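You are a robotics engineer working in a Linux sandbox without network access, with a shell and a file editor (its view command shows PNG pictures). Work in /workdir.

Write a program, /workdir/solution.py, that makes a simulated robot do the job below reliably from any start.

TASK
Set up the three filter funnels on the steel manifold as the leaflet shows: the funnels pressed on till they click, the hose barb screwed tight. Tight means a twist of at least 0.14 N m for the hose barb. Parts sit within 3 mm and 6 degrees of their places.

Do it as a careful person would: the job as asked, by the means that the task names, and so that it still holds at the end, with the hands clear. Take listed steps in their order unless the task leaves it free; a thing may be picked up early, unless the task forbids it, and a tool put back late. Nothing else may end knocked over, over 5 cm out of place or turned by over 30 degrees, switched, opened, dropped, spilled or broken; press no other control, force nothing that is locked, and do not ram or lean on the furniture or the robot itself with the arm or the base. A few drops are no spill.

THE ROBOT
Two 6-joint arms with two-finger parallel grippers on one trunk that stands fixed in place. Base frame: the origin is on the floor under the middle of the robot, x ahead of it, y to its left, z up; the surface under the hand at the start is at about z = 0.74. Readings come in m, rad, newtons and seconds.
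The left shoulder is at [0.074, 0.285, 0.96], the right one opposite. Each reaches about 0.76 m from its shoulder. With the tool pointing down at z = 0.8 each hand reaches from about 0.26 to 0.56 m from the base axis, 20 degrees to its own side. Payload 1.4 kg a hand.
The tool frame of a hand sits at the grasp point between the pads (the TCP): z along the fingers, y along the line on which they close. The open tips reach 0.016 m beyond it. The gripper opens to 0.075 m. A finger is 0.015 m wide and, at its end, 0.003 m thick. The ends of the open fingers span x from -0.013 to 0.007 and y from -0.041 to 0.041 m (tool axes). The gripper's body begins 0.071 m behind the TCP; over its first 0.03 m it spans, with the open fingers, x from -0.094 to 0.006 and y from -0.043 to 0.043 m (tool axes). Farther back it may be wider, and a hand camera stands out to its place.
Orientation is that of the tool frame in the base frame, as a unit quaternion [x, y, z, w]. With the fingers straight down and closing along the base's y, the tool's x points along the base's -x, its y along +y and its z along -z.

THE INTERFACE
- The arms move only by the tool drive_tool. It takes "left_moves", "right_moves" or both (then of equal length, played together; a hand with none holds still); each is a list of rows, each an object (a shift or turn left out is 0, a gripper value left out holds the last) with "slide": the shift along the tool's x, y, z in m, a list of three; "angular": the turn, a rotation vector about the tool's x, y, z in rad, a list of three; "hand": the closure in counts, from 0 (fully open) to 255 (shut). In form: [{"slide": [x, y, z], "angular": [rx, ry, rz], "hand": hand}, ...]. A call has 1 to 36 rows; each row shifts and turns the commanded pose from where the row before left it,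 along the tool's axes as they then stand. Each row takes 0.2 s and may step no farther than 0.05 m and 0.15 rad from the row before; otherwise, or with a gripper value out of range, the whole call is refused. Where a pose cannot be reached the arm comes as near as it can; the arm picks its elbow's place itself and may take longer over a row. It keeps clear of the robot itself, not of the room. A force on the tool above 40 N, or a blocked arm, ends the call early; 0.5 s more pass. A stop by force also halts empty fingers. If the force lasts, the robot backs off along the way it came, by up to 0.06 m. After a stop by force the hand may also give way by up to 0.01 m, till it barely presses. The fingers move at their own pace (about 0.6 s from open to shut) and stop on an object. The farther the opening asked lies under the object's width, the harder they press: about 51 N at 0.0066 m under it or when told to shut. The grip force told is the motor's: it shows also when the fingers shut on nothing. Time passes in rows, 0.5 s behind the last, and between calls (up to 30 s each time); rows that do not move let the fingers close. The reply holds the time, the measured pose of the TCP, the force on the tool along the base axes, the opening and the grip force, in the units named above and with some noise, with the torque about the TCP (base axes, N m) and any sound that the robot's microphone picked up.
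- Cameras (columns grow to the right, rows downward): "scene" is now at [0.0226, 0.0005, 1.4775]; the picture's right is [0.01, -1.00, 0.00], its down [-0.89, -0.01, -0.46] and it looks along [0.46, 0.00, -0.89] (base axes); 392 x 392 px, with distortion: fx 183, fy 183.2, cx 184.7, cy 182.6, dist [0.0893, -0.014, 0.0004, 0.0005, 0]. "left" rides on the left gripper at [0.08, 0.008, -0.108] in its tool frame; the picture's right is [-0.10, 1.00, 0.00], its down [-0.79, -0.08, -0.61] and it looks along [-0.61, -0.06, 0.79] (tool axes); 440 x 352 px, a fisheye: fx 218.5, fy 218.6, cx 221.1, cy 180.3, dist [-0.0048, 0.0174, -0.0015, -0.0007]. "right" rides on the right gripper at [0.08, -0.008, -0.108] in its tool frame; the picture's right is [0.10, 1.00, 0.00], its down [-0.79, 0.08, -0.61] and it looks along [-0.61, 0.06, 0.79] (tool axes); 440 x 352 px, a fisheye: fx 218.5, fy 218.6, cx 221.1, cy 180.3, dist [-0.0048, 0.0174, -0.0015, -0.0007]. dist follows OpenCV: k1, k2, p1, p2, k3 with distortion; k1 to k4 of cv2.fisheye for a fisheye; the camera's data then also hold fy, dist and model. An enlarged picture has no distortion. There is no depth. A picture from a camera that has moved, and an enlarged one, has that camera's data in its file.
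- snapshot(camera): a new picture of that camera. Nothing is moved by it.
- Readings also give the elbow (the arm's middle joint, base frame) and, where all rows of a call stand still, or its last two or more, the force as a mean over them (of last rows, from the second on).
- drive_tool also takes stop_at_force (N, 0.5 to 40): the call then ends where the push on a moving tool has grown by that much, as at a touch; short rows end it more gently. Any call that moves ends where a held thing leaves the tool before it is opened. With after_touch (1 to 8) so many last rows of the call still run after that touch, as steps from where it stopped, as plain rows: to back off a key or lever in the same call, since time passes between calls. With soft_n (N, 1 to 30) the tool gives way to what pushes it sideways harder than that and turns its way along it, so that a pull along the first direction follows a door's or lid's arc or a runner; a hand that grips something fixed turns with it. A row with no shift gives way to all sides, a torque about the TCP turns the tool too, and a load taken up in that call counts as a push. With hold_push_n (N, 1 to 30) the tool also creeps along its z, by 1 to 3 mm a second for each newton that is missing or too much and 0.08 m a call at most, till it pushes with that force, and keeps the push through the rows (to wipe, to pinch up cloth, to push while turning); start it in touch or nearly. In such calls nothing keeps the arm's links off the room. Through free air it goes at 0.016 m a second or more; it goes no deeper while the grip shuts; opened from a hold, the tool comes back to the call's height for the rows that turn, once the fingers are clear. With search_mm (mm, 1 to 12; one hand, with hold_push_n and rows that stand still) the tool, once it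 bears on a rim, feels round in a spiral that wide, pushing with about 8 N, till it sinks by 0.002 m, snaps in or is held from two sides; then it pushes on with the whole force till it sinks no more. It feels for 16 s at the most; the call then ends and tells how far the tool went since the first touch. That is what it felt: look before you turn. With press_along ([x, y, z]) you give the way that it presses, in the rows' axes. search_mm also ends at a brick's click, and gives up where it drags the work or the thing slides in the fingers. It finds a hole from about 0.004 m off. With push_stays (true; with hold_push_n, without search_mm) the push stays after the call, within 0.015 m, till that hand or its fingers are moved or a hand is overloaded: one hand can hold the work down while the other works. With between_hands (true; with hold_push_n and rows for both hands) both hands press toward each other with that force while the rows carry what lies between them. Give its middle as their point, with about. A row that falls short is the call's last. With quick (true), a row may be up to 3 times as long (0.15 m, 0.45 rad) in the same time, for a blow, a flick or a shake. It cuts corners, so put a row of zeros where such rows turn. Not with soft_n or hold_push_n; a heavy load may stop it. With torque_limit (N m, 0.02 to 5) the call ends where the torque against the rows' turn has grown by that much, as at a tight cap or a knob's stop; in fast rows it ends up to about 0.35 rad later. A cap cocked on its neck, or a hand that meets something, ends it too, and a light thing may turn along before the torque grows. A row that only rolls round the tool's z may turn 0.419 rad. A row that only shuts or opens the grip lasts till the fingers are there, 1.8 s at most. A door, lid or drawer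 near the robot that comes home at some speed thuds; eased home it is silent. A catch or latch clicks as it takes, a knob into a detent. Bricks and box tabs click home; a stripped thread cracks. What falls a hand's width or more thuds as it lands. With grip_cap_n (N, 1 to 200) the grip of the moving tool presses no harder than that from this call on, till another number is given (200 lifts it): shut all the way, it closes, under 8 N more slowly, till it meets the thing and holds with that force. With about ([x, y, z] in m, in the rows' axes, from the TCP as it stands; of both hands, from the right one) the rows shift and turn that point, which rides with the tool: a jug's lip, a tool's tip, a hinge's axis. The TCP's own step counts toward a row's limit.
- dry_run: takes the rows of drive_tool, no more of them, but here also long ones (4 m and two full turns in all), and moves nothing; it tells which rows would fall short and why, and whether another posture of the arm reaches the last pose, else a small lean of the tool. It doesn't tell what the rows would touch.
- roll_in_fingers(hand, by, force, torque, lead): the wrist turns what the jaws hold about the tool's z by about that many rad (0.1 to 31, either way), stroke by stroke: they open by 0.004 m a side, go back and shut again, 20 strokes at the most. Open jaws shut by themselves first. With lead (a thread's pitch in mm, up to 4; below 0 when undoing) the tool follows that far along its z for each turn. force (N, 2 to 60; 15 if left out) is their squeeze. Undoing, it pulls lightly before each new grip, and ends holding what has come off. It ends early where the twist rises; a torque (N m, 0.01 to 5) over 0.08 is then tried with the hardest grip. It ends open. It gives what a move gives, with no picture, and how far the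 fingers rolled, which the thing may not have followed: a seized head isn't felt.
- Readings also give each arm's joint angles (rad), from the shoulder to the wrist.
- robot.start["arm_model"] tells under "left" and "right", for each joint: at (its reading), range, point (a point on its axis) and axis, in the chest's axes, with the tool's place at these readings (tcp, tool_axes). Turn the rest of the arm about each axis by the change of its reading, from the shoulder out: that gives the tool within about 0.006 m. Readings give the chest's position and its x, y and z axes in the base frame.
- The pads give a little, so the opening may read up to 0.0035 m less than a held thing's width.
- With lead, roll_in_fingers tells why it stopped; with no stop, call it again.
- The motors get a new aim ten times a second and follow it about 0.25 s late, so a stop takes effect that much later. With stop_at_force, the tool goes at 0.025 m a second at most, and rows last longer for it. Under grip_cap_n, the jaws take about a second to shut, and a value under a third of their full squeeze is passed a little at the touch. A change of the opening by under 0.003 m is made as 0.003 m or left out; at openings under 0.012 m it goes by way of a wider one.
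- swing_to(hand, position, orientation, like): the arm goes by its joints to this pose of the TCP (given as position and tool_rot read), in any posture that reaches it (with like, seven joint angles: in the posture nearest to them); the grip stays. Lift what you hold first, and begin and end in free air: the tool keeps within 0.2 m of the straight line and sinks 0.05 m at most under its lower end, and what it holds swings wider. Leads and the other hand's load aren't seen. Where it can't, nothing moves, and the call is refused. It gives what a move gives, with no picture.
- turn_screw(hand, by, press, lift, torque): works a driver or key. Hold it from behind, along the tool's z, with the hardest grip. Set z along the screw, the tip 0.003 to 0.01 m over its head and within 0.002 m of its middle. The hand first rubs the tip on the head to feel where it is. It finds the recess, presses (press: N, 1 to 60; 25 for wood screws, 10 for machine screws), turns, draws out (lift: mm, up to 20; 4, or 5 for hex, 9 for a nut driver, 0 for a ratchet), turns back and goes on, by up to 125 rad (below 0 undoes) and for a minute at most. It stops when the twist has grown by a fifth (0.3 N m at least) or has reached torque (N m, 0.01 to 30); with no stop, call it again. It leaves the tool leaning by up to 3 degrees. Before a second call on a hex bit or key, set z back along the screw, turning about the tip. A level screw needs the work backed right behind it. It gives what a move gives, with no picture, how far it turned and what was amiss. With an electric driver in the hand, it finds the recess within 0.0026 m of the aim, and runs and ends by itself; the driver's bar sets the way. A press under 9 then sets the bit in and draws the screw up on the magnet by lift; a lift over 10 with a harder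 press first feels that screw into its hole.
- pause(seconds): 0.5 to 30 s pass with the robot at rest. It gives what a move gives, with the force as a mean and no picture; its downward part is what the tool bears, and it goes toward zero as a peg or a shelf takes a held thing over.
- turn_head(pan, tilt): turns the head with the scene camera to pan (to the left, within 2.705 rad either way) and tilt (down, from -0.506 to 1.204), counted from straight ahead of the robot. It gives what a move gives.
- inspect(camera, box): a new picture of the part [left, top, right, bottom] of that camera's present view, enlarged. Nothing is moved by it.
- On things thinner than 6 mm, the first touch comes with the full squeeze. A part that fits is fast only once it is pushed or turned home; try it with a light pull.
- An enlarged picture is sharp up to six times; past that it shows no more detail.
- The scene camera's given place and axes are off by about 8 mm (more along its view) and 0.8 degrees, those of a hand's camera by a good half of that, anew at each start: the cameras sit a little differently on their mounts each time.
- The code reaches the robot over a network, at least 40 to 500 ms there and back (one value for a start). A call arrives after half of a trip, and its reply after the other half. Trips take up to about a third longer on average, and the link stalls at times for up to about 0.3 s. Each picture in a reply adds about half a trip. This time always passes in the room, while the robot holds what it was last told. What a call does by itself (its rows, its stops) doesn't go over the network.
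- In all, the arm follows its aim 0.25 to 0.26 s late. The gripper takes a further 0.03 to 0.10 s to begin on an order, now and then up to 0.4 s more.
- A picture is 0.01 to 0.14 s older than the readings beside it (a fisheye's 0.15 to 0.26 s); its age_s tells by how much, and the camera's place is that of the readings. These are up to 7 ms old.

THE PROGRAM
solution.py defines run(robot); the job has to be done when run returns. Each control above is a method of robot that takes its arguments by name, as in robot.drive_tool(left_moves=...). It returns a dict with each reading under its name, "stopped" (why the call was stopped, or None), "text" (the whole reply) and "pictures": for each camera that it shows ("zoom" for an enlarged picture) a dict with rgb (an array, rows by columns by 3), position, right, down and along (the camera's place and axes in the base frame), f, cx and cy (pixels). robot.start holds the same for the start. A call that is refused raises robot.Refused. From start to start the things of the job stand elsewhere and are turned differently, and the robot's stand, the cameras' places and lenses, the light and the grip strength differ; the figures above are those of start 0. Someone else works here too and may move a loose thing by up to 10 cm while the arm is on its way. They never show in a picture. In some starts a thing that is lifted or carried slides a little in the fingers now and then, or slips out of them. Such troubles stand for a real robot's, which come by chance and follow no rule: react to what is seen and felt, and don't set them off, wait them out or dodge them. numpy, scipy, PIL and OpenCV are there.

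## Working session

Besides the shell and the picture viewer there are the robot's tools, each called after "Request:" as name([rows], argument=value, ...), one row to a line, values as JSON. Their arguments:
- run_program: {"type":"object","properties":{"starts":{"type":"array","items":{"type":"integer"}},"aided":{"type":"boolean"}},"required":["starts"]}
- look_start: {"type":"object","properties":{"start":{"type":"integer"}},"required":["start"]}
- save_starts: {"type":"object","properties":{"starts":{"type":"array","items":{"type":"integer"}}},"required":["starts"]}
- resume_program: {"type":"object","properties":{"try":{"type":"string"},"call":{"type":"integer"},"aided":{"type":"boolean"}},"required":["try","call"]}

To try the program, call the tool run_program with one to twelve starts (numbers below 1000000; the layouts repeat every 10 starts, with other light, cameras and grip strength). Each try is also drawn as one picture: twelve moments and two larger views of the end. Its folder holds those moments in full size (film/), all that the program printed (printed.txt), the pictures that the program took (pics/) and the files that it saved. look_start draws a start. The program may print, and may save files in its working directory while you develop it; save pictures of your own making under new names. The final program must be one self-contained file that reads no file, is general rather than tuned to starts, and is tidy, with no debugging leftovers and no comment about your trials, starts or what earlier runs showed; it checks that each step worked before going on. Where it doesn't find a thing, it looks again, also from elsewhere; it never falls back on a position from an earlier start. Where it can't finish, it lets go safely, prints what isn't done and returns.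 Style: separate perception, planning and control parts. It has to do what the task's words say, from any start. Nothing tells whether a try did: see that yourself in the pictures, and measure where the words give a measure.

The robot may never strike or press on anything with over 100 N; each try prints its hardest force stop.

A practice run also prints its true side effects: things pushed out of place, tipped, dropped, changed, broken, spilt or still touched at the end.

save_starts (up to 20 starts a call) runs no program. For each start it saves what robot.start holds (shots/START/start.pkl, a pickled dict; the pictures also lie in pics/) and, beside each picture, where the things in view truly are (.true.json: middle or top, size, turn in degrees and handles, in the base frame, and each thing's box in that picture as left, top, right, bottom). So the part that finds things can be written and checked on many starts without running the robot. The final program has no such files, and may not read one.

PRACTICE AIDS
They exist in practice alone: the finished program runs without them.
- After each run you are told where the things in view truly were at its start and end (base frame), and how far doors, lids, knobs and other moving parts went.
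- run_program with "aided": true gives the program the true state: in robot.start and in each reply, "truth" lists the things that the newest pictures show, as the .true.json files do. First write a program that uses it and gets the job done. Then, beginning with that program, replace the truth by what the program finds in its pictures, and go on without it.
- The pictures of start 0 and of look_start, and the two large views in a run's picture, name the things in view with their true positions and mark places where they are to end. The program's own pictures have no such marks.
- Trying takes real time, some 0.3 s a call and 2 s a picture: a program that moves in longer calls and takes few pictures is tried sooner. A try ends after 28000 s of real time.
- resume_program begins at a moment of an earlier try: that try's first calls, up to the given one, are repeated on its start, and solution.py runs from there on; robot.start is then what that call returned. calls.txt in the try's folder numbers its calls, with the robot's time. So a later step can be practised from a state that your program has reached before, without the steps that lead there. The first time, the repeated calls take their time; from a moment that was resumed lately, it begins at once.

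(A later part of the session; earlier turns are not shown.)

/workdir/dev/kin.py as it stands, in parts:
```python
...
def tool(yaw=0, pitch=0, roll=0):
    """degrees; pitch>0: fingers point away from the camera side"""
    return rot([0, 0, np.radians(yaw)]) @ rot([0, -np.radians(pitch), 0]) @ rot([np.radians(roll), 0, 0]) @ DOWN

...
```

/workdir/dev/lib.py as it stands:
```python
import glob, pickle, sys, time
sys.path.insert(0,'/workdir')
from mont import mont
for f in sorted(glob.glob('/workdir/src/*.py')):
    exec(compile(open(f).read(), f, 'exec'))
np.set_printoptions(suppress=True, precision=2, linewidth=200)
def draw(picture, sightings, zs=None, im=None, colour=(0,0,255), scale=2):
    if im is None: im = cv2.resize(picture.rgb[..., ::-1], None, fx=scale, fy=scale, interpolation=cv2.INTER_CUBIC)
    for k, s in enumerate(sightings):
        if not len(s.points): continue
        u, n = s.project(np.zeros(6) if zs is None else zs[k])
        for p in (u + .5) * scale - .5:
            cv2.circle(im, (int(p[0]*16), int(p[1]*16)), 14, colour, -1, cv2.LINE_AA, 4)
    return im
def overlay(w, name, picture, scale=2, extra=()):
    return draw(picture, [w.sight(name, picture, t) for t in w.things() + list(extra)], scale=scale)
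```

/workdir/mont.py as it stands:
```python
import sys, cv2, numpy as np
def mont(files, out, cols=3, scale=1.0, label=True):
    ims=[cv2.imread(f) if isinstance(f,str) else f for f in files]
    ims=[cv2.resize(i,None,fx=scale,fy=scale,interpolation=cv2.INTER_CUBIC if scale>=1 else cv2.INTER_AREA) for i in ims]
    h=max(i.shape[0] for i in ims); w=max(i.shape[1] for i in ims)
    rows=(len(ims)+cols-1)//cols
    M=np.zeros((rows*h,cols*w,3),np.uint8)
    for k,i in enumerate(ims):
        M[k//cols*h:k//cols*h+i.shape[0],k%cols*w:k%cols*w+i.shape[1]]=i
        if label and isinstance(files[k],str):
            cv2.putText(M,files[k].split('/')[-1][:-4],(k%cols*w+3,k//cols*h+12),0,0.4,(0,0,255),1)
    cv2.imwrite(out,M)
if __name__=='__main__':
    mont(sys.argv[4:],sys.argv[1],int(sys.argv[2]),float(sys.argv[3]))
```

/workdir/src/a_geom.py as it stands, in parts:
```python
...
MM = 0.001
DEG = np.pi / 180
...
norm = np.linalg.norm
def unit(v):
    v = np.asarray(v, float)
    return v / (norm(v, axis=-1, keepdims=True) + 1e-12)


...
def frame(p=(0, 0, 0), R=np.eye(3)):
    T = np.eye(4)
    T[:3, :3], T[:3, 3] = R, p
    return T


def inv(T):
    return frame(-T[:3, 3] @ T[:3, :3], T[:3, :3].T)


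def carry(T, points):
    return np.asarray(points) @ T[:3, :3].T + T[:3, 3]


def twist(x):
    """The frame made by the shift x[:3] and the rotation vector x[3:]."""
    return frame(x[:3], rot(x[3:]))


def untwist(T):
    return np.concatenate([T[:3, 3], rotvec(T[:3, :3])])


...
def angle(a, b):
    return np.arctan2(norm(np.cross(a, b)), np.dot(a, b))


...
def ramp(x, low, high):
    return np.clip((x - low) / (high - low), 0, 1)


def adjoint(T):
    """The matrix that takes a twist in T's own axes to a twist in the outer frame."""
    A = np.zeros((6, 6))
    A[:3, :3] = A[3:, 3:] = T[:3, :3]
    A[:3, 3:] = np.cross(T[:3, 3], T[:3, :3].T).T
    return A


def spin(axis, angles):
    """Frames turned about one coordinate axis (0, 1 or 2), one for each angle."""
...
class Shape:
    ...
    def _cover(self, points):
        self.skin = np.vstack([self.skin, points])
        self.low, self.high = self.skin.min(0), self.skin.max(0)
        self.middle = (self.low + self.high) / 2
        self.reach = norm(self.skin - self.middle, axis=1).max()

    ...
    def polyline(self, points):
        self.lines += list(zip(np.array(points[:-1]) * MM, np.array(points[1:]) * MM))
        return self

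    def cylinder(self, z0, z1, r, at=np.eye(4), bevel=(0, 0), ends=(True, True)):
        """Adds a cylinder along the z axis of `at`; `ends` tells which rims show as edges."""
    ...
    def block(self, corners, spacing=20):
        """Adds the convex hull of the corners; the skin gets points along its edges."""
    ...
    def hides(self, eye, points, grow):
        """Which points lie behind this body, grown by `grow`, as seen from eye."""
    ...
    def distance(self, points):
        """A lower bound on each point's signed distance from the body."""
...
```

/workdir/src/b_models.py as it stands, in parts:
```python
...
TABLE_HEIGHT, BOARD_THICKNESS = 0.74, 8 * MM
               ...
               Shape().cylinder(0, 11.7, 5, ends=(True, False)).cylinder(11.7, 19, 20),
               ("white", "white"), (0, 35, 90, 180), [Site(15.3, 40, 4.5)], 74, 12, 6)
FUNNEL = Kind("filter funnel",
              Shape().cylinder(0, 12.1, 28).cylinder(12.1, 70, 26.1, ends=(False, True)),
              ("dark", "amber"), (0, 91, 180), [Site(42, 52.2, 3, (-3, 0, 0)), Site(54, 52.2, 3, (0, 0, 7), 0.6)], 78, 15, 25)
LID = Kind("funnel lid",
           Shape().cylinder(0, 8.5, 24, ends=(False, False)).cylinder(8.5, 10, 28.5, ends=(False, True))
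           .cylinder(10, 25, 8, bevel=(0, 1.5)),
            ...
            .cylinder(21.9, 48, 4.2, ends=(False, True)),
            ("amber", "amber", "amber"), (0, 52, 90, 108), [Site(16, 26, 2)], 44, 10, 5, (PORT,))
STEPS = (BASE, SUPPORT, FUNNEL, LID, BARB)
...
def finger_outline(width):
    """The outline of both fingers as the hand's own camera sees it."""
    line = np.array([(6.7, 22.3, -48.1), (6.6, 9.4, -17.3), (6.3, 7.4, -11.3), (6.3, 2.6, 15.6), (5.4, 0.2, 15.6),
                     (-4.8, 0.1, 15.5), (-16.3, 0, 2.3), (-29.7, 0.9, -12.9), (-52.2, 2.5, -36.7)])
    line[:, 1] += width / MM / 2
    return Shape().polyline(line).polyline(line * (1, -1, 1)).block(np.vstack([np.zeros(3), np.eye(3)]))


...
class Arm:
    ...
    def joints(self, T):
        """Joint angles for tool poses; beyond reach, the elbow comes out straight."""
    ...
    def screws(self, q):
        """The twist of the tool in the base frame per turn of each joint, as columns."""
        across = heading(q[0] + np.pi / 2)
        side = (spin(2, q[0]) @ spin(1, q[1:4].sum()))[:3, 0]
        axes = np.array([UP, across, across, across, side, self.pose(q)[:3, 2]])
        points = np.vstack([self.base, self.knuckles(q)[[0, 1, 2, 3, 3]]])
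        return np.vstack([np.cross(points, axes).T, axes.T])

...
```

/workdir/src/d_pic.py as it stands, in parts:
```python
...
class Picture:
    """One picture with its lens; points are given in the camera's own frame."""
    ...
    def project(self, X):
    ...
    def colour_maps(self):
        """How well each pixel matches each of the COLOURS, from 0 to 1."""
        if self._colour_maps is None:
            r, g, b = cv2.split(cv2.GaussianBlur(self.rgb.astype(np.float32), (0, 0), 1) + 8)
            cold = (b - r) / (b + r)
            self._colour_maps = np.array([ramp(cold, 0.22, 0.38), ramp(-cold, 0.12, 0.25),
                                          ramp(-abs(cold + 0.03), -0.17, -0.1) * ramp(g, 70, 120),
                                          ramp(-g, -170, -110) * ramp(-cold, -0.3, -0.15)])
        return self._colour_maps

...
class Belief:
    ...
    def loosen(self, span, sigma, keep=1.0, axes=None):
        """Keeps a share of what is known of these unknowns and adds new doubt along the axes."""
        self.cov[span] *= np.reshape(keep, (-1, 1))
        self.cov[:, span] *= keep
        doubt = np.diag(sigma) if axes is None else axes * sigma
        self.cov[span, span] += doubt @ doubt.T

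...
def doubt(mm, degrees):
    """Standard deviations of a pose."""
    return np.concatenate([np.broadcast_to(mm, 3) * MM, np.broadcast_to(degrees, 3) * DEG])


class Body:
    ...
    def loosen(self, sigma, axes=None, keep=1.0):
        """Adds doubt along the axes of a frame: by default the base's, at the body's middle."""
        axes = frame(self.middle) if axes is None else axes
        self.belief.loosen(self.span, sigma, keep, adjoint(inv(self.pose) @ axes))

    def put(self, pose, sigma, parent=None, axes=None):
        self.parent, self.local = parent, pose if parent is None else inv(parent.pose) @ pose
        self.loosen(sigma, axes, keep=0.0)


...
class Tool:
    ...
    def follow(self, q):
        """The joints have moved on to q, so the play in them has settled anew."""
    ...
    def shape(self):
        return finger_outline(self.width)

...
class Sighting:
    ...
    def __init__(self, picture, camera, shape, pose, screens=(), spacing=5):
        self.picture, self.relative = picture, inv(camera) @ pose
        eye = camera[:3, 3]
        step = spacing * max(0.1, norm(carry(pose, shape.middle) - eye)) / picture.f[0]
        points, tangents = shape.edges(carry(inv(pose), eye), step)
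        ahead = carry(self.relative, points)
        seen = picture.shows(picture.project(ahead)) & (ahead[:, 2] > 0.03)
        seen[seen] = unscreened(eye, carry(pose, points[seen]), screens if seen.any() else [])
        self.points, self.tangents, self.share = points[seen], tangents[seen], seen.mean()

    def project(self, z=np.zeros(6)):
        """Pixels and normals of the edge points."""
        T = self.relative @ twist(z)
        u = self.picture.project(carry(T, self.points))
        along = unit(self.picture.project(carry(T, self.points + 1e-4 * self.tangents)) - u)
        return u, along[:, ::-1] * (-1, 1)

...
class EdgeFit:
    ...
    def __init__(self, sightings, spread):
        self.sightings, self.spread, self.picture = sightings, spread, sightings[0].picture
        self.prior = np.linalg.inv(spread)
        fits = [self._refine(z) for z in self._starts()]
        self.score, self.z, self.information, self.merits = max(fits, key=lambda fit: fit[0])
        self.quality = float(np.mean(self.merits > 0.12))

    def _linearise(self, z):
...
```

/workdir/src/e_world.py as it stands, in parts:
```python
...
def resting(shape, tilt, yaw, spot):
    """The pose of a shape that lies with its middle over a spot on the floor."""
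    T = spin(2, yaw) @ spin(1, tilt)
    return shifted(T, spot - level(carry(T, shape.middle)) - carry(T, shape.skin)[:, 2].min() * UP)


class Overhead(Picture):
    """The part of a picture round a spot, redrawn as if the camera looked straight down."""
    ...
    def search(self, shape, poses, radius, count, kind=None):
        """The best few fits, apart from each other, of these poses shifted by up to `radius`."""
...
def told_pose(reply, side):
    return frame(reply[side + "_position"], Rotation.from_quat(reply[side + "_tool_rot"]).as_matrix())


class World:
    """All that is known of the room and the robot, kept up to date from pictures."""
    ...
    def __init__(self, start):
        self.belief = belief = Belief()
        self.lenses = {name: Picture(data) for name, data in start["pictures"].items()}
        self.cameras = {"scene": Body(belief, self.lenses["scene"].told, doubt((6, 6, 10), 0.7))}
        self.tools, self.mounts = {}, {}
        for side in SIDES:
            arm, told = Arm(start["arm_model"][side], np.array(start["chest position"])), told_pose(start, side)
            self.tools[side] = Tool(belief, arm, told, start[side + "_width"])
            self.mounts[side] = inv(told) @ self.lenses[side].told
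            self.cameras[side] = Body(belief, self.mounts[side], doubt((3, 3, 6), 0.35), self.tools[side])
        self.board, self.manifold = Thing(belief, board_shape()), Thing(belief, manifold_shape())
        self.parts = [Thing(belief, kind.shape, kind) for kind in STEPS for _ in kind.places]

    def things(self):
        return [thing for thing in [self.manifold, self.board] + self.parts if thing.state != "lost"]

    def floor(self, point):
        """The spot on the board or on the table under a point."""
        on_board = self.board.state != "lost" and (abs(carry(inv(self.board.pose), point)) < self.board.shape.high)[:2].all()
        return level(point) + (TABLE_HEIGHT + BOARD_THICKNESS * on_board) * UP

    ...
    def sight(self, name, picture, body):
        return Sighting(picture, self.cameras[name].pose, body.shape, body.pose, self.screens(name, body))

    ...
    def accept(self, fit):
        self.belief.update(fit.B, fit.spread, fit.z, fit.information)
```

```bash
cd /workdir && python3 - <<'EOF'
p='/workdir/src/a_geom.py'; s=open(p).read()
s=s.replace('''np.array(points[1:]) * MM))
        return self''','''np.array(points[1:]) * MM))
        self._cover(np.array(points) * MM)
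        return self''')
s=s.replace("self.skin = np.vstack([self.skin, points])","self.skin = np.unique(np.vstack([self.skin, points]).round(6), axis=0)")
open(p,'w').write(s)
p='/workdir/src/b_models.py'; s=open(p).read()
s=s.replace(".block(np.vstack([np.zeros(3), np.eye(3)]))","")
open(p,'w').write(s)
p='/workdir/src/e_world.py'; s=open(p).read()
s=s.replace("doubt((3, 3, 6), 0.35)","doubt((3.5, 3.5, 7), 0.4)")
s+='''
    def find_fixtures(self, name, picture):
        """Looks for the board, and for the manifold on it, in a wide picture."""
        for thing, radius, pixel, ends in ((self.board, 0.3, 3 * MM, (0,)), (self.manifold, 0.15, 2 * MM, (0, 180))):
            if thing.state == "lost":
                guess = frame([0.47, 0, TABLE_HEIGHT + BOARD_THICKNESS]) if thing is self.board else self.board.pose
                view = Overhead(picture, self.cameras[name].pose, guess[:3, 3], radius + thing.shape.reach, pixel)
                poses = [guess @ spin(2, (yaw + end) * DEG) for yaw in range(-44, 45, 2) for end in ends]
                score, pose = view.search(thing.shape, poses, radius, 1)[0]
                thing.put(pose, doubt((6, 6, 0.1), (0.03, 0.03, 1.5)))
                fit = self.fit(name, picture, [thing])
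                if score < 0.3 or not fit or fit.quality < 0.45:
                    return False
                self.accept(fit)
                thing.state = "fixed"
        return True

    def guesses(self, view, kind, spot, radius, count, turns):
        """Rough poses, with scores, at which parts of a kind may lie round a spot."""
        poses = [resting(kind.shape, tilt, yaw, self.floor(spot)) for tilt in kind.rests
                 for yaw in np.linspace(0, 2 * np.pi, turns if np.sin(tilt) > 0.01 else 1, endpoint=False)]
        return view.search(kind.shape, poses, radius, count, kind)

    def find_parts(self, name, tiles, radius):
        """Looks for the lost parts in tiles: pictures, each with the spot round which to look."""
        views = [(picture, Overhead(picture, self.cameras[name].pose, self.floor(spot), radius + 0.05, MM))
                 for picture, spot in tiles]
        for kind in sorted(STEPS, key=lambda kind: -kind.radius):
            lost = [part for part in self.parts if part.kind is kind and part.state == "lost"]
            guesses = [(score, pose, picture, view) for picture, view in (views if lost else [])
                       for score, pose in self.guesses(view, kind, view.spot, radius, 4, 8) if score > 0.1]
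            for score, pose, picture, view in sorted(guesses, key=lambda guess: -guess[0]):
                middle = carry(pose, kind.shape.middle)
                if lost and self.gap(middle[None]) > 0.3 * kind.radius:
                    self.note = score
                    if self.confirm(name, picture, lost[-1], *self.guesses(view, kind, middle, 0.016, 1, 24)[0]):
                        lost.pop().state = "loose"

    def gap(self, points):
        """How near some points come to the things on the table."""
        return min(thing.shape.distance(carry(inv(thing.pose), points)).min()
                   for thing in self.things() if thing is not self.board)

    def confirm(self, name, picture, part, score, pose):
        part.put(pose, doubt((4, 4, 3), 8))
        fit = self.fit(name, picture, [part])
        if not fit:
            return False
        pose = pose @ twist(fit.z)
        tint, gap = self.tint(name, picture, part, pose), self.gap(carry(pose, part.shape.skin))
        good = fit.share > 0.7 and fit.quality > 0.5 and tint > 0.6 and gap > -5 * MM
        DEBUG(part.kind.name, good, self.note, score, fit.share, fit.quality, tint, gap, carry(pose, part.shape.middle))
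        if good:
            self.accept(fit)
        return good
'''
open(p,'w').write(s)
EOF
cat > dev/t2.py <<'EOF'
exec(open('/workdir/dev/lib.py').read())
def DEBUG(name,good,s0,s1,share,q,tint,gap,m):
    e=min(norm(m-t['centre']) for t in st['truth'] if t['name']==name)
    if len(sys.argv)<4 or not good or q<0.7 or tint<0.75 or e>.03: print('  %-15s %d s %.2f %.2f share %.2f q %.2f tint %.2f gap %4.0f  err %3.0f %s'%(name,good,s0,s1,share,q,tint,gap*1e3,e*1e3,'' if (e<0.03)==good else '<<<<'))
for n in sys.argv[1:]:
    d=pickle.load(open(f'/workdir/runs/007_start{n}/log.pkl','rb')); st=d['log'][0]
    st['truth']=d['pics'][6]['truth']
    w=World(st); P=[Picture(p) for p in d['pics']]
    t=time.time()
    print(n,w.find_fixtures('scene',P[6]))
    spots=[carry(w.board.pose,[x,y,0]) for x in (-0.11,0.1) for y in (-0.45,-0.23,-0.01,0.21,0.43)]
    for p in P[7:]:
        for th in (w.manifold,w.board):
            f=w.fit('scene',p,[th])
            if f: w.accept(f); print('%.2f'%f.quality,end=' ')
    print('t',time.time()-t)
    w.find_parts('scene',list(zip(P[7:],spots)),0.125)
    print('t',time.time()-t,[p.kind.name for p in w.parts if p.state=='lost'])
    mont([overlay(w,'scene',p,1) for p in P[7:]],'/workdir/tmp/a.png',5)
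EOF
OMP_NUM_THREADS=1 python3 dev/t2.py 1
```

```text
1 True
0.92 0.95 0.86 0.96 0.96 0.98 0.96 0.61 0.90 0.87 0.87 1.00 0.97 t 0.6612005233764648
  funnel lid      1 s 0.88 0.85 share 1.00 q 0.68 tint 0.99 gap   53  err  22 
  funnel lid      1 s 0.85 0.84 share 1.00 q 0.87 tint 0.94 gap   55  err  17 
  funnel lid      1 s 0.82 0.82 share 0.86 q 0.96 tint 1.00 gap   40  err  15 
  filter funnel   1 s 0.51 0.69 share 0.90 q 0.91 tint 0.94 gap  177  err  10 
  filter funnel   1 s 0.46 0.75 share 1.00 q 0.81 tint 1.00 gap   74  err   9 
  filter funnel   0 s 0.44 0.41 share 0.51 q 0.89 tint 0.64 gap   26  err   8 <<<<
  filter funnel   0 s 0.13 0.20 share 0.44 q 0.12 tint 0.24 gap   -3  err  41 
  filter base     1 s 0.77 0.78 share 1.00 q 0.92 tint 1.00 gap   43  err  11 
  filter base     1 s 0.36 0.36 share 1.00 q 0.92 tint 0.66 gap   67  err  11 
  filter base     1 s 0.36 0.37 share 1.00 q 0.95 tint 0.64 gap   41  err  11 
  filter support  0 s 0.89 0.89 share 0.44 q 0.91 tint 1.00 gap   98  err  18 <<<<
  filter support  1 s 0.88 0.89 share 1.00 q 1.00 tint 1.00 gap   38  err  11 
  filter support  1 s 0.86 0.89 share 1.00 q 1.00 tint 1.00 gap   60  err  10 
  filter support  0 s 0.82 0.88 share 0.43 q 0.96 tint 1.00 gap   98  err  18 <<<<
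  filter support  0 s 0.69 0.70 share 0.40 q 0.91 tint 0.55 gap    4  err 194 
  filter support  0 s 0.49 0.48 share 0.48 q 0.26 tint 1.00 gap    3  err 275 
  filter support  0 s 0.47 0.47 share 1.00 q 0.37 tint 1.00 gap    2  err  33 
  filter support  0 s 0.46 0.45 share 1.00 q 0.39 tint 1.00 gap   25  err 222 
  filter support  0 s 0.43 0.43 share 1.00 q 0.33 tint 0.97 gap   36  err 268 
  filter support  0 s 0.43 0.37 share 1.00 q 0.24 tint 1.00 gap   61  err 292 
  filter support  0 s 0.43 0.46 share 0.91 q 0.41 tint 0.96 gap    5  err 250 
  filter support  0 s 0.43 0.37 share 1.00 q 0.29 tint 1.00 gap   71  err 296 
  filter support  1 s 0.42 0.36 share 1.00 q 0.80 tint 0.99 gap   99  err 321 <<<<
  hose barb       0 s 0.54 0.53 share 0.21 q 1.00 tint 1.00 gap    1  err 726 
  hose barb       0 s 0.24 0.36 share 0.97 q 0.41 tint 0.74 gap   68  err 700 
t 4.062018156051636 ['filter funnel', 'hose barb']
```

View /workdir/tmp/a.png

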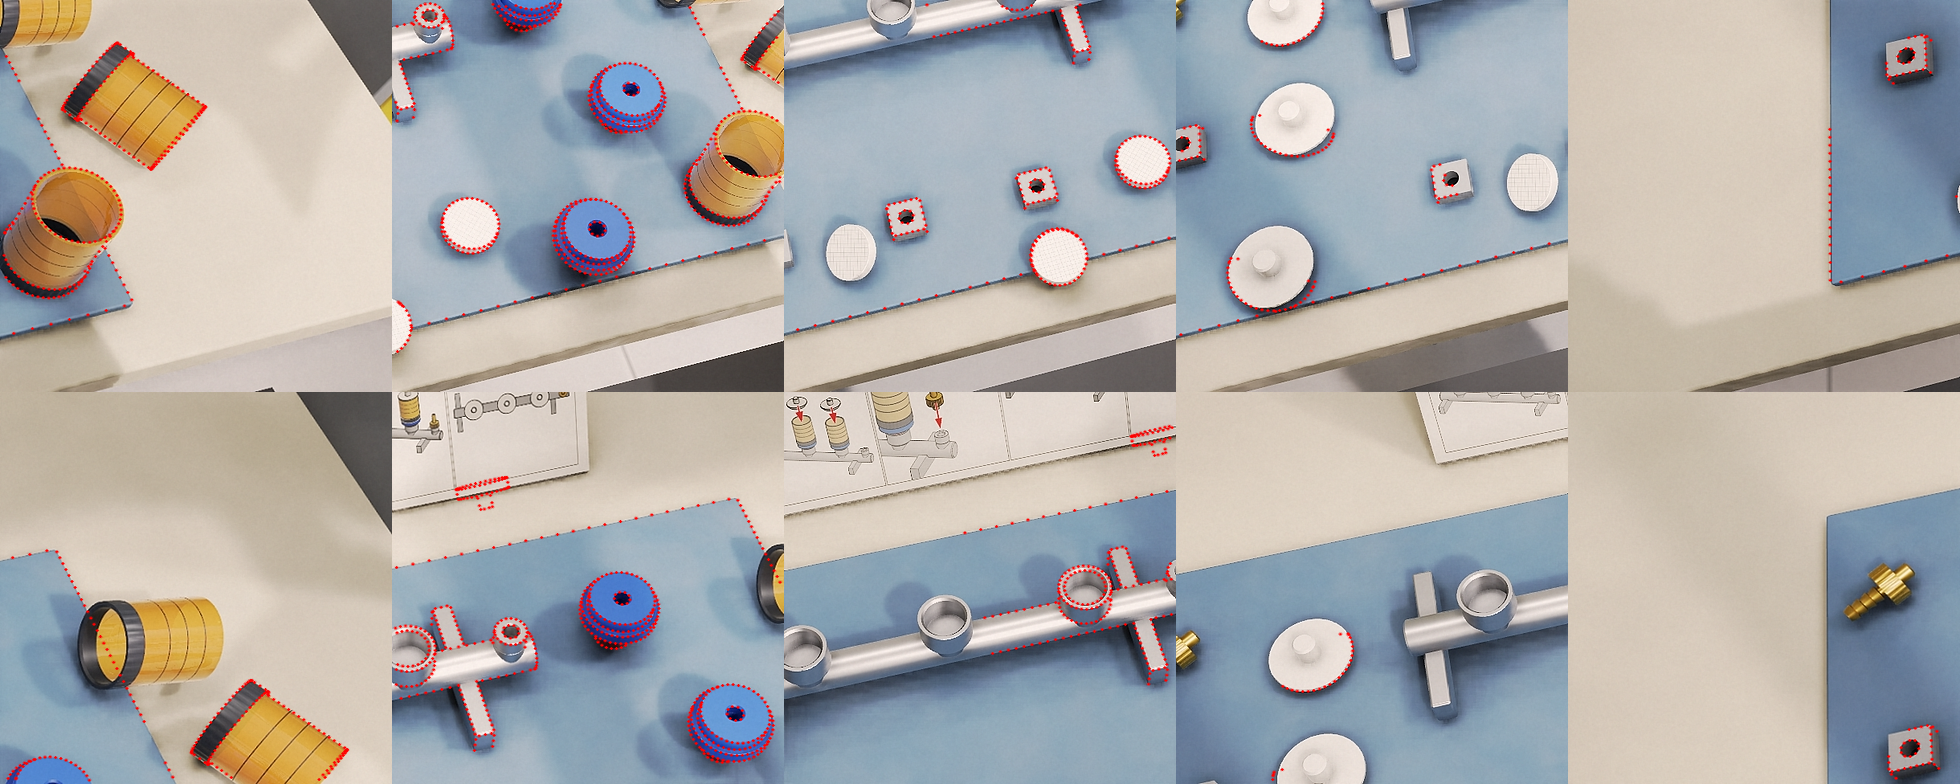

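```bash
cd /workdir && python3 - <<'EOF'
p='/workdir/dev/t2.py'; s=open(p).read()
s=s.replace("    t=time.time()\n","""    t=time.time()
    for side,sg in SIDES.items():
        w.tools[side].follow(w.tools[side].arm.joints(frame([0.16,0.56*sg,0.97])@spin(2,69*sg*DEG)@spin(1,np.pi)))
""")
open(p,'w').write(s)
EOF
OMP_NUM_THREADS=1 python3 dev/t2.py 0 1 2 3 4 5 6 7 8 9
```

```text
0 True
0.76 0.91 0.91 0.94 0.99 0.85 0.94 0.96 1.00 0.88 1.00 0.88 1.00 0.85 1.00 1.00 t 0.8183257579803467
  filter base     0 s 0.21 0.21 share 1.00 q 0.96 tint 0.48 gap   59  err  11 <<<<
  filter base     0 s 0.15 0.15 share 1.00 q 0.98 tint 0.36 gap   70  err  11 <<<<
t 3.2911601066589355 ['filter base', 'filter base']
1 True
0.93 0.95 0.87 0.95 0.96 0.79 0.99 0.97 0.67 0.90 0.87 0.87 1.00 0.85 1.00 0.99 t 0.7210073471069336
  filter base     1 s 0.37 0.37 share 1.00 q 0.93 tint 0.66 gap   67  err  11 
  filter base     1 s 0.36 0.38 share 1.00 q 0.94 tint 0.64 gap   41  err  11 
  hose barb       0 s 0.54 0.53 share 0.21 q 1.00 tint 1.00 gap    1  err 726 
  hose barb       1 s 0.40 0.53 share 1.00 q 0.70 tint 0.92 gap   53  err  13 
t 3.3455679416656494 []
2 True
0.78 0.88 0.97 0.90 0.96 0.90 0.93 0.88 0.76 0.85 1.00 0.89 1.00 0.88 0.98 1.00 t 0.6898269653320312
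  filter base     0 s 0.20 0.22 share 1.00 q 0.95 tint 0.49 gap   28  err   7 <<<<
  filter support  0 s 0.75 0.76 share 0.44 q 0.83 tint 1.00 gap    5  err 234 
  filter support  0 s 0.73 0.72 share 0.46 q 0.73 tint 0.83 gap    8  err 237 
  filter support  0 s 0.72 0.74 share 0.42 q 0.83 tint 0.98 gap    8  err 209 
  filter support  0 s 0.62 0.63 share 0.62 q 0.61 tint 1.00 gap   -4  err  64 
  filter support  1 s 0.56 0.56 share 1.00 q 0.67 tint 1.00 gap   97  err   6 
t 3.0016422271728516 ['filter base']
3 True
0.63 0.92 0.78 0.94 0.98 0.88 0.97 0.98 0.60 0.89 1.00 0.89 1.00 0.82 1.00 1.00 t 0.6731038093566895
  filter funnel   1 s 0.29 0.31 share 0.84 q 0.93 tint 0.75 gap    7  err  11 
t 2.978259563446045 []
4 True
0.66 0.92 0.60 0.93 0.97 0.88 0.93 0.79 0.72 0.90 0.91 0.91 1.00 0.86 0.97 0.94 t 0.6473057270050049
  funnel lid      1 s 0.85 0.86 share 1.00 q 0.69 tint 0.92 gap  133  err  10 
  filter base     1 s 0.37 0.35 share 1.00 q 0.92 tint 0.63 gap   50  err  10 
  hose barb       0 s 0.56 0.56 share 1.00 q 0.48 tint 0.94 gap   38  err  20 <<<<
t 2.953263998031616 []
5 True
0.40 0.82 0.68 0.94 0.92 0.80 0.96 0.86 0.31 0.88 0.57 0.87 0.79 0.76 0.92 0.94 t 0.6597414016723633
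  filter funnel   0 s 0.32 0.32 share 0.70 q 0.91 tint 0.95 gap   53  err  12 <<<<
  filter funnel   0 s 0.29 0.28 share 0.91 q 0.30 tint 0.91 gap  121  err  35 
t 2.8584303855895996 []
6 True
0.76 0.94 0.92 0.94 0.92 0.86 0.90 0.92 0.98 0.88 0.90 0.88 1.00 0.83 0.90 0.95 t 0.6623935699462891
  filter funnel   1 s 0.43 0.44 share 1.00 q 0.62 tint 0.79 gap  233  err  12 
  hose barb       1 s 0.71 0.72 share 1.00 q 0.60 tint 1.00 gap  133  err  21 
t 2.7258243560791016 []
7 True
0.81 0.90 0.93 0.90 0.70 0.80 0.96 0.97 0.88 0.90 0.58 0.90 1.00 0.87 0.92 0.91 t 0.6692023277282715
  funnel lid      1 s 0.72 0.68 share 1.00 q 0.62 tint 0.89 gap  125  err  32 <<<<
  hose barb       1 s 0.60 0.66 share 1.00 q 0.55 tint 1.00 gap   96  err  11 
t 2.7274298667907715 []
8 True
0.82 0.94 0.81 0.93 0.96 0.94 0.92 0.88 0.95 0.90 0.74 0.90 1.00 0.87 0.97 1.00 t 0.6520094871520996
  filter funnel   1 s 0.15 0.39 share 1.00 q 0.90 tint 0.70 gap  111  err  20 
  filter base     0 s 0.14 0.12 share 1.00 q 0.89 tint 0.36 gap   38  err  17 <<<<
  filter support  1 s 0.78 0.84 share 1.00 q 0.68 tint 0.98 gap   90  err  23 
  hose barb       1 s 0.29 0.38 share 1.00 q 0.66 tint 0.84 gap   39  err  13 
t 2.910327911376953 ['filter base']
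9 True
0.82 0.81 0.88 0.92 0.96 0.86 0.99 0.87 0.79 0.91 0.94 0.89 0.92 0.85 0.94 0.96 t 0.6555864810943604
  filter base     1 s 0.37 0.37 share 1.00 q 0.95 tint 0.67 gap   21  err   6 
  hose barb       1 s 0.59 0.61 share 1.00 q 0.69 tint 0.99 gap   24  err   8 
t 2.741011381149292 []
```

```bash
cd /workdir && python3 - <<'EOF'
p='/workdir/dev/t2.py'; s=open(p).read()
s=s.replace("for n in sys.argv[1:]:","crops=[]\nfor n in sys.argv[1:]:")
s+='''    for part in w.parts:
        us=[p.project(carry(inv(w.cameras['scene'].pose),part.middle)) for p in P[7:]]
        k=int(np.argmin([abs(u-196).max() for u in us])); p=P[7+k]
        im=draw(p,[w.sight('scene',p,part)],colour=(0,0,255) if part.state!='lost' else (0,255,0))
        r=int(2.5*part.shape.reach*p.f[0]/carry(inv(w.cameras['scene'].pose),part.middle)[2])
        crops.append(cv2.resize(cv2.getRectSubPix(im,(2*r,2*r),tuple(2*us[k])),(140,140),interpolation=cv2.INTER_AREA))
mont(crops,'/workdir/tmp/b.png',13)
'''
open(p,'w').write(s)
EOF
OMP_NUM_THREADS=1 python3 dev/t2.py 0 1 2 3 4 5 6 7 8 9 >/dev/null
```

```text
(no output)
```

View /workdir/tmp/b.png

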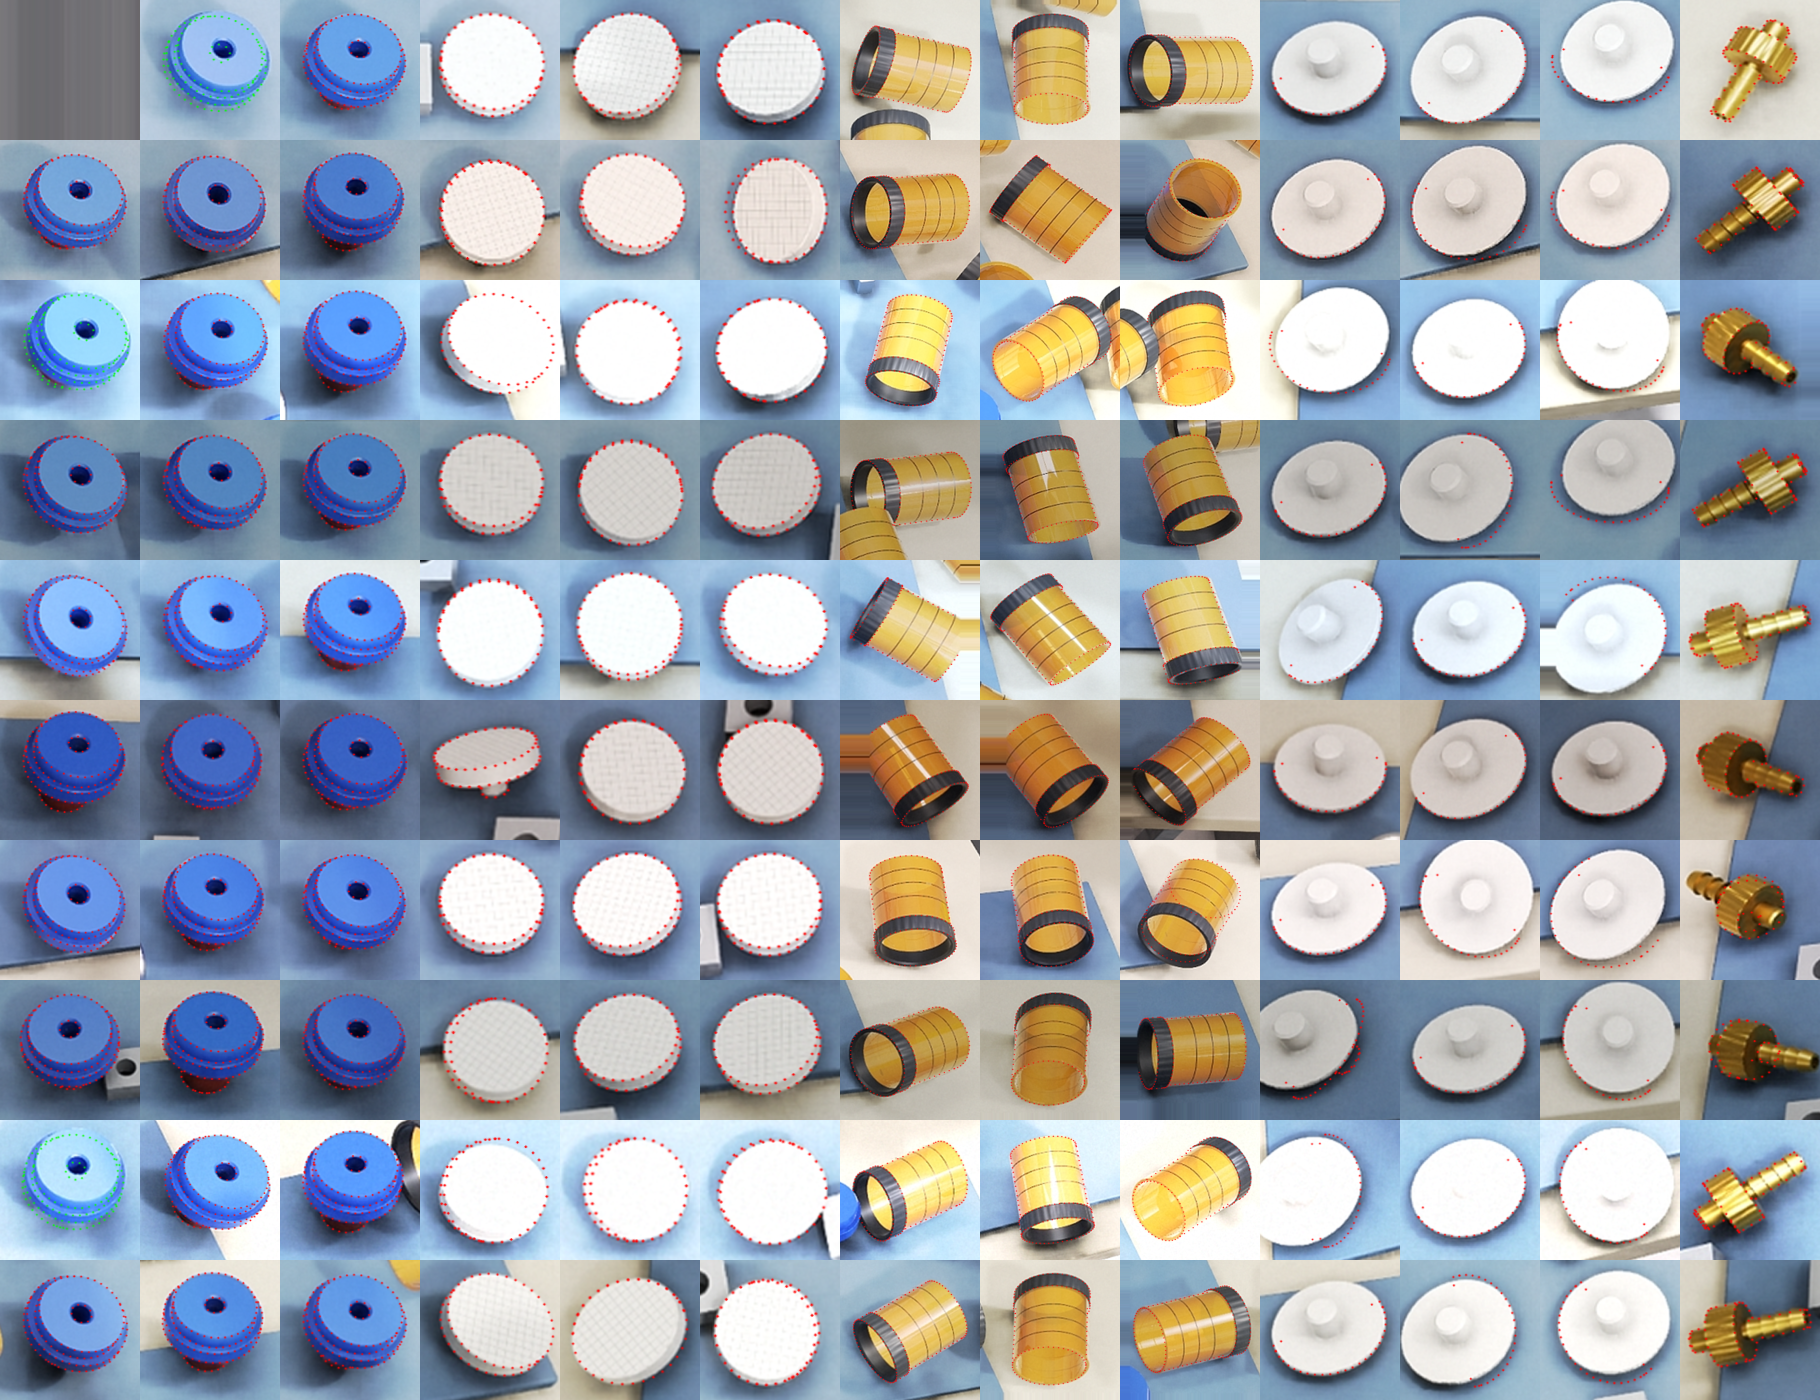

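```bash
cd /workdir && python3 - <<'EOF'
p='/workdir/src/b_models.py'; s=open(p).read()
s=s.replace('(0, 35, 90, 180)','(0, 35, 180, 90)').replace('(0, 91, 180)','(91, 0, 180)').replace('(0, 52, 90, 108)','(90, 108, 52, 0)')
s=s.replace(".cylinder(8.5, 10, 28.5, ends=(False, True))",".cylinder(8.5, 10, 28.5)")
open(p,'w').write(s)
p='/workdir/src/d_pic.py'; s=open(p).read()
s=s.replace("ramp(cold, 0.22, 0.38)","ramp(cold, 0.05, 0.28)")
s=s.replace('''        self.points, self.tangents, self.share = points[seen], tangents[seen], seen.mean()
''','''        self.points, self.tangents, self.share = points[seen], tangents[seen], seen.mean()

    def outline(self):
        """Which of the edge points have the background on one side."""
        eye = inv(self.relative)[:3, 3]
        aside = 0.4 * MM * unit(np.cross(self.points - eye, self.tangents))
        return ~np.all([self.shape.hides(eye, 2 * (self.points + d) - eye, 0) for d in (aside, -aside)], 0)
''')
s=s.replace("self.picture, self.relative = picture, inv(camera) @ pose","self.picture, self.shape, self.relative = picture, shape, inv(camera) @ pose")
s=s.replace('''        self.score, self.z, self.information, self.merits = max(fits, key=lambda fit: fit[0])
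        self.quality = float(np.mean(self.merits > 0.12))
''','''        _, self.z, self.information, merits = max(fits, key=lambda fit: fit[0])
        found, outline = ramp(merits, 0.03, 0.25), np.concatenate([s.outline() for s in sightings])
        # An inner edge between faces of one colour may not show, so missing it counts for little.
        self.quality = found.sum() / (found.sum() + (1 - found) @ np.where(outline, 1, 0.3) + 1)
        self.surprise = self.z @ self.prior @ self.z
''')
open(p,'w').write(s)
p='/workdir/src/e_world.py'; s=open(p).read()
s=s[:s.index("    def guesses(self")]+'''    def rest_poses(self, kind, tilt, spot, turns):
        yaws = np.linspace(0, 2 * np.pi, turns if np.sin(tilt) > 0.01 else 1, endpoint=False)
        return [resting(kind.shape, tilt, yaw, self.floor(spot)) for yaw in yaws]

    def find_parts(self, name, tiles, radius):
        """Looks for the lost parts in tiles: pictures, each with the spot round which to look."""
        views = [(picture, Overhead(picture, self.cameras[name].pose, self.floor(spot), radius + 0.05, MM))
                 for picture, spot in tiles]
        for kind in sorted(STEPS, key=lambda kind: -kind.radius):
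            lost, guesses = [part for part in self.parts if part.kind is kind and part.state == "lost"], []
            for picture, view in views if lost else []:
                poses = [pose for tilt in kind.rests for pose in self.rest_poses(kind, tilt, view.spot, 12)]
                guesses += [(score, carry(pose, kind.shape.middle), picture, view)
                            for score, pose in view.search(kind.shape, poses, radius, 4, kind) if score > 0.15]
            for self.note, spot, picture, view in sorted(guesses, key=lambda guess: -guess[0])[:16]:
                if lost and self.gap(spot[None]) > 0.4 * kind.radius and self.confirm(name, picture, view, lost[-1], spot):
                    lost.pop().state = "loose"

    def gap(self, points):
        """How near some points come to the things on the table."""
        return min(thing.shape.distance(carry(inv(thing.pose), points)).min()
                   for thing in self.things() if thing is not self.board)

    def confirm(self, name, picture, view, part, spot):
        """Tries each way in which a part may lie at a spot, and takes the best if it is convincing."""
        kind, guesses, fits = part.kind, [], []
        for rank, tilt in enumerate(kind.rests):
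            poses = self.rest_poses(kind, tilt, spot, 24)
            guesses += [(*view.search(kind.shape, poses[k:k + 12], 0.016, 1, kind)[0], rank) for k in range(0, len(poses), 12)]
        for score, pose, rank in guesses:
            part.put(pose, doubt((4, 4, 3), 5))
            fit = self.fit(name, picture, [part]) if score > 0.5 * max(guess[0] for guess in guesses) else None
            if fit:
                fits.append((fit.quality + 0.1 * score - 0.04 * rank - 0.005 * fit.surprise, fit, pose))
        if not fits:
            return False
        score, fit, pose = max(fits, key=lambda fit: fit[0])
        part.put(pose, doubt((4, 4, 3), 5))
        pose = pose @ twist(fit.z)
        tint, gap = self.tint(name, picture, part, pose), self.gap(carry(pose, part.shape.skin))
        good = fit.share > 0.65 and fit.quality > 0.6 and tint > 0.55 and gap > -5 * MM
        DEBUG(part.kind.name, good, self.note, score, fit.share, fit.quality, tint, gap, carry(pose, part.shape.middle),pose,fits)
        if good:
            self.accept(fit)
        return good
'''
open(p,'w').write(s)
p='/workdir/dev/t2.py'; s=open(p).read()
a=s.index("def DEBUG"); b=s.index("crops=[]")
s=s[:a]+'''def DEBUG(name,good,s0,s1,share,q,tint,gap,m,pose,fits):
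    e,tt=min((norm(m-t['centre']),t['tilt']) for t in st['truth'] if t['name']==name)
    tilt=angle(pose[:3,2],UP)/DEG
    if len(sys.argv)<4 or not good or q<0.8 or tint<0.75 or e>.03 or abs(tilt-tt)>8: print('  %-15s %d s %.2f %.2f share %.2f q %.2f tint %.2f gap %4.0f  err %3.0f tilt %d/%d %s'%(name,good,s0,s1,share,q,tint,gap*1e3,e*1e3,tilt,tt,'' if (e<0.03)==good else '<<<<'),[(int(angle(f[2][:3,2],UP)/DEG+.5),round(float(f[0]),2)) for f in fits] if abs(tilt-tt)>8 and good else '')
'''+s[b:]
open(p,'w').write(s)
EOF
OMP_NUM_THREADS=1 python3 dev/t2.py 0 1 2 3 4 5 6 7 8 9
```

```text
0 True
0.75 0.94 0.95 0.97 0.99 0.89 0.97 0.97 0.97 0.92 0.96 0.95 0.96 0.90 0.97 0.98 t 0.7280874252319336
t 3.6793956756591797 []
1 True
0.91 0.95 0.88 0.97 0.97 0.81 0.98 0.98 0.65 0.94 0.84 0.95 0.96 0.89 0.96 0.98 t 0.6775791645050049
  hose barb       0 s 0.53 0.74 share 0.23 q 0.74 tint 1.00 gap   -6  err 807 tilt 107/90  
  hose barb       0 s 0.52 0.89 share 0.18 q 0.88 tint 1.00 gap    1  err 726 tilt 108/90  
  hose barb       1 s 0.49 0.74 share 1.00 q 0.69 tint 0.92 gap   50  err  13 tilt 91/90  
t 3.7007341384887695 []
2 True
0.77 0.91 0.95 0.95 0.98 0.89 0.97 0.87 0.73 0.91 0.96 0.96 0.96 0.92 0.98 0.99 t 0.6336889266967773
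  funnel lid      1 s 0.87 0.98 share 1.00 q 0.98 tint 1.00 gap  145  err  12 tilt 150/16  [(0, 0.91), (18, 0.94), (18, 0.94), (144, 0.98), (144, 0.96), (180, 0.93)]
  filter support  1 s 0.88 1.03 share 1.00 q 0.98 tint 1.00 gap   90  err  13 tilt 32/0  [(0, 1.01), (35, 1.03), (35, 1.03), (180, 0.86)]
  filter support  0 s 0.75 0.98 share 0.42 q 0.92 tint 1.00 gap   -1  err 229 tilt 0/0  
  filter support  0 s 0.73 1.02 share 0.38 q 0.95 tint 1.00 gap   -1  err 232 tilt 1/0  
  filter support  0 s 0.72 0.94 share 0.40 q 0.87 tint 1.00 gap   -1  err 204 tilt 0/0  
  filter support  0 s 0.57 0.52 share 1.00 q 0.51 tint 1.00 gap    4  err 133 tilt 34/0  
  filter support  1 s 0.56 0.73 share 1.00 q 0.67 tint 1.00 gap   47  err   7 tilt 0/0  
t 3.8837103843688965 []
3 True
0.60 0.92 0.77 0.97 0.99 0.87 0.98 0.98 0.54 0.94 0.96 0.95 0.96 0.89 0.98 0.98 t 0.7023365497589111
  hose barb       0 s 0.50 0.39 share 0.29 q 0.39 tint 1.00 gap   -2  err 806 tilt 108/90  
  hose barb       1 s 0.49 0.82 share 1.00 q 0.77 tint 0.94 gap   44  err   6 tilt 90/90  
t 3.793181896209717 []
4 True
0.65 0.90 0.67 0.94 0.98 0.91 0.97 0.80 0.70 0.93 0.89 0.96 0.96 0.91 0.96 0.94 t 0.7784554958343506
  hose barb       1 s 0.59 0.72 share 1.00 q 0.67 tint 0.83 gap   37  err  14 tilt 90/90  
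t 3.9745519161224365 []
5 True
0.43 0.83 0.68 0.96 0.96 0.85 0.98 0.87 0.31 0.91 0.55 0.93 0.76 0.83 0.88 0.94 t 0.734450101852417
t 4.02170205116272 []
6 True
0.76 0.93 0.93 0.97 0.96 0.83 0.96 0.94 0.95 0.92 0.88 0.95 0.96 0.90 0.89 0.95 t 0.7270855903625488
  filter funnel   1 s 0.39 0.92 share 1.00 q 0.90 tint 0.73 gap  177  err  14 tilt 98/100  
t 3.7611379623413086 []
7 True
0.80 0.93 0.96 0.95 0.88 0.82 0.97 0.96 0.86 0.94 0.55 0.96 0.96 0.91 0.90 0.90 t 0.7133796215057373
t 3.719494581222534 []
8 True
0.81 0.93 0.86 0.94 0.98 0.93 0.96 0.87 0.92 0.93 0.71 0.96 0.97 0.91 0.97 0.99 t 0.6370298862457275
  funnel lid      1 s 0.85 0.94 share 1.00 q 0.98 tint 1.00 gap   47  err   8 tilt 178/0  [(0, 0.94), (18, 0.76), (18, 0.77), (144, 0.56), (144, 0.59), (180, 0.94)]
  funnel lid      1 s 0.82 0.97 share 1.00 q 0.98 tint 1.00 gap  147  err  15 tilt 151/15  [(0, 0.9), (18, 0.94), (18, 0.95), (144, 0.97), (144, 0.96), (180, 0.92)]
  filter funnel   1 s 0.15 0.95 share 1.00 q 0.91 tint 0.70 gap  109  err  20 tilt 89/91  
  filter base     1 s 0.43 0.97 share 1.00 q 0.93 tint 0.71 gap   38  err  17 tilt 0/0  
  filter support  1 s 0.82 1.02 share 1.00 q 0.98 tint 1.00 gap   37  err  19 tilt 34/0  [(0, 0.99), (35, 1.02), (35, 0.96), (180, 0.82), (90, 0.31)]
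  hose barb       0 s 0.50 0.52 share 0.24 q 0.61 tint 1.00 gap  -11  err 655 tilt 0/90  
  hose barb       1 s 0.34 0.66 share 1.00 q 0.64 tint 0.77 gap   39  err  12 tilt 89/90  
t 3.800558567047119 []
9 True
0.80 0.84 0.87 0.96 0.98 0.86 0.99 0.85 0.78 0.94 0.91 0.96 0.88 0.91 0.92 0.97 t 0.6865353584289551
  filter support  1 s 0.87 1.02 share 1.00 q 0.98 tint 1.00 gap   99  err   5 tilt 30/6  [(0, 1.01), (35, 1.02), (35, 0.98), (180, 0.87), (90, 0.25)]
  hose barb       1 s 0.59 0.80 share 1.00 q 0.74 tint 0.99 gap   24  err   8 tilt 90/90  
t 3.7604825496673584 []
```

```bash
cd /workdir && sed -i 's/- 0.04 \* rank/- 0.07 * rank/; s/if score > 0.15\]/if score > 0.1]/' src/e_world.py && cat > dev/t3.py <<'EOF'
exec(open('/workdir/dev/lib.py').read())
def DEBUG(*a): pass
for n in sys.argv[1:]:
    d=pickle.load(open(f'/workdir/runs/006_start{n}/log.pkl','rb')); st=d['log'][0]
    w=World(st); P=[Picture(p) for p in d['pics']]
    print(w.find_fixtures('scene',w.lenses['scene']))
    for side in SIDES: w.tools[side].follow(w.tools[side].arm.joints(told_pose(d['pics'][0]['r'],side)))
    for p in P[:10]:
        for th in (w.manifold,w.board):
            f=w.fit('scene',p,[th])
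            if f and f.quality>.6: w.accept(f)
    spots=[carry(w.board.pose,[x,y,0]) for x in (-0.1,0.08) for y in (-0.36,-0.18,0,0.18,0.36)]
    w.find_parts('scene',list(zip(P[:10],spots)),0.11)
    print([p.kind.name for p in w.parts if p.state=='lost'])
    ims=[];cnt={'left':0,'right':0}
    for raw,p in zip(d['pics'][10:],P[10:]):
        side=raw['cam']; tool=w.tools[side]
        if raw['tag']!='w0': continue
        cnt[side]+=1
        if cnt[side]>12: continue
        t=time.time()
        for s2 in SIDES: w.tools[s2].follow(w.tools[s2].arm.joints(told_pose(raw['r'],s2) if s2!=side else p.told@inv(w.mounts[side])))
        if cnt[side]==1:
            f=w.fit(side,p,[tool]); w.accept(f); print('fingers',f.quality,f.z[:3]*1e3)
        T0=inv(w.manifold.pose)@tool.pose
        B=adjoint(inv(tool.pose))@(tool.screws()-w.manifold.screws()); sg=np.sqrt(np.diag(B@w.belief.cov@B.T))
        for part in w.parts: part.loosen(doubt((.3,.3,.05),.3))
        out=''
        for k in range(2):
            f=w.fit(side,p,w.things())
            if f:
                out+=' q%.2f s%.0f/%d'%(f.quality,f.surprise,len(f.z))
                if f.quality>.55: w.accept(f)
        x=untwist(inv(T0)@inv(w.manifold.pose)@tool.pose)
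        print(side,x[:3]*1e3,x[3:]/DEG,'sig %.1f %.2f'%(norm(sg[:3])*1e3,norm(sg[3:])/DEG),out,'t%.1f'%(time.time()-t))
        if cnt[side]<4: ims.append(overlay(w,side,p,1.4))
    for s in SIDES: print(w.tools[s].weights[6:]/DEG)
    mont(ims,'/workdir/tmp/a.png',3)
EOF
OMP_NUM_THREADS=1 python3 dev/t3.py 9 4
```

```text
FalseTraceback (most recent call last):
  File "/workdir/dev/t3.py", line 13, in <module>
    w.find_parts('scene',list(zip(P[:10],spots)),0.11)
    ~~~~~~~~~~~~^^^^^^^^^^^^^^^^^^^^^^^^^^^^^^^^^^^^^^
  File "/workdir/src/e_world.py", line 160, in find_parts
    if lost and self.gap(spot[None]) > 0.4 * kind.radius and self.confirm(name, picture, view, lost[-1], spot):
                ~~~~~~~~^^^^^^^^^^^^
  File "/workdir/src/e_world.py", line 165, in gap
    return min(thing.shape.distance(carry(inv(thing.pose), points)).min()
               for thing in self.things() if thing is not self.board)
ValueError: min() iterable argument is empty
```

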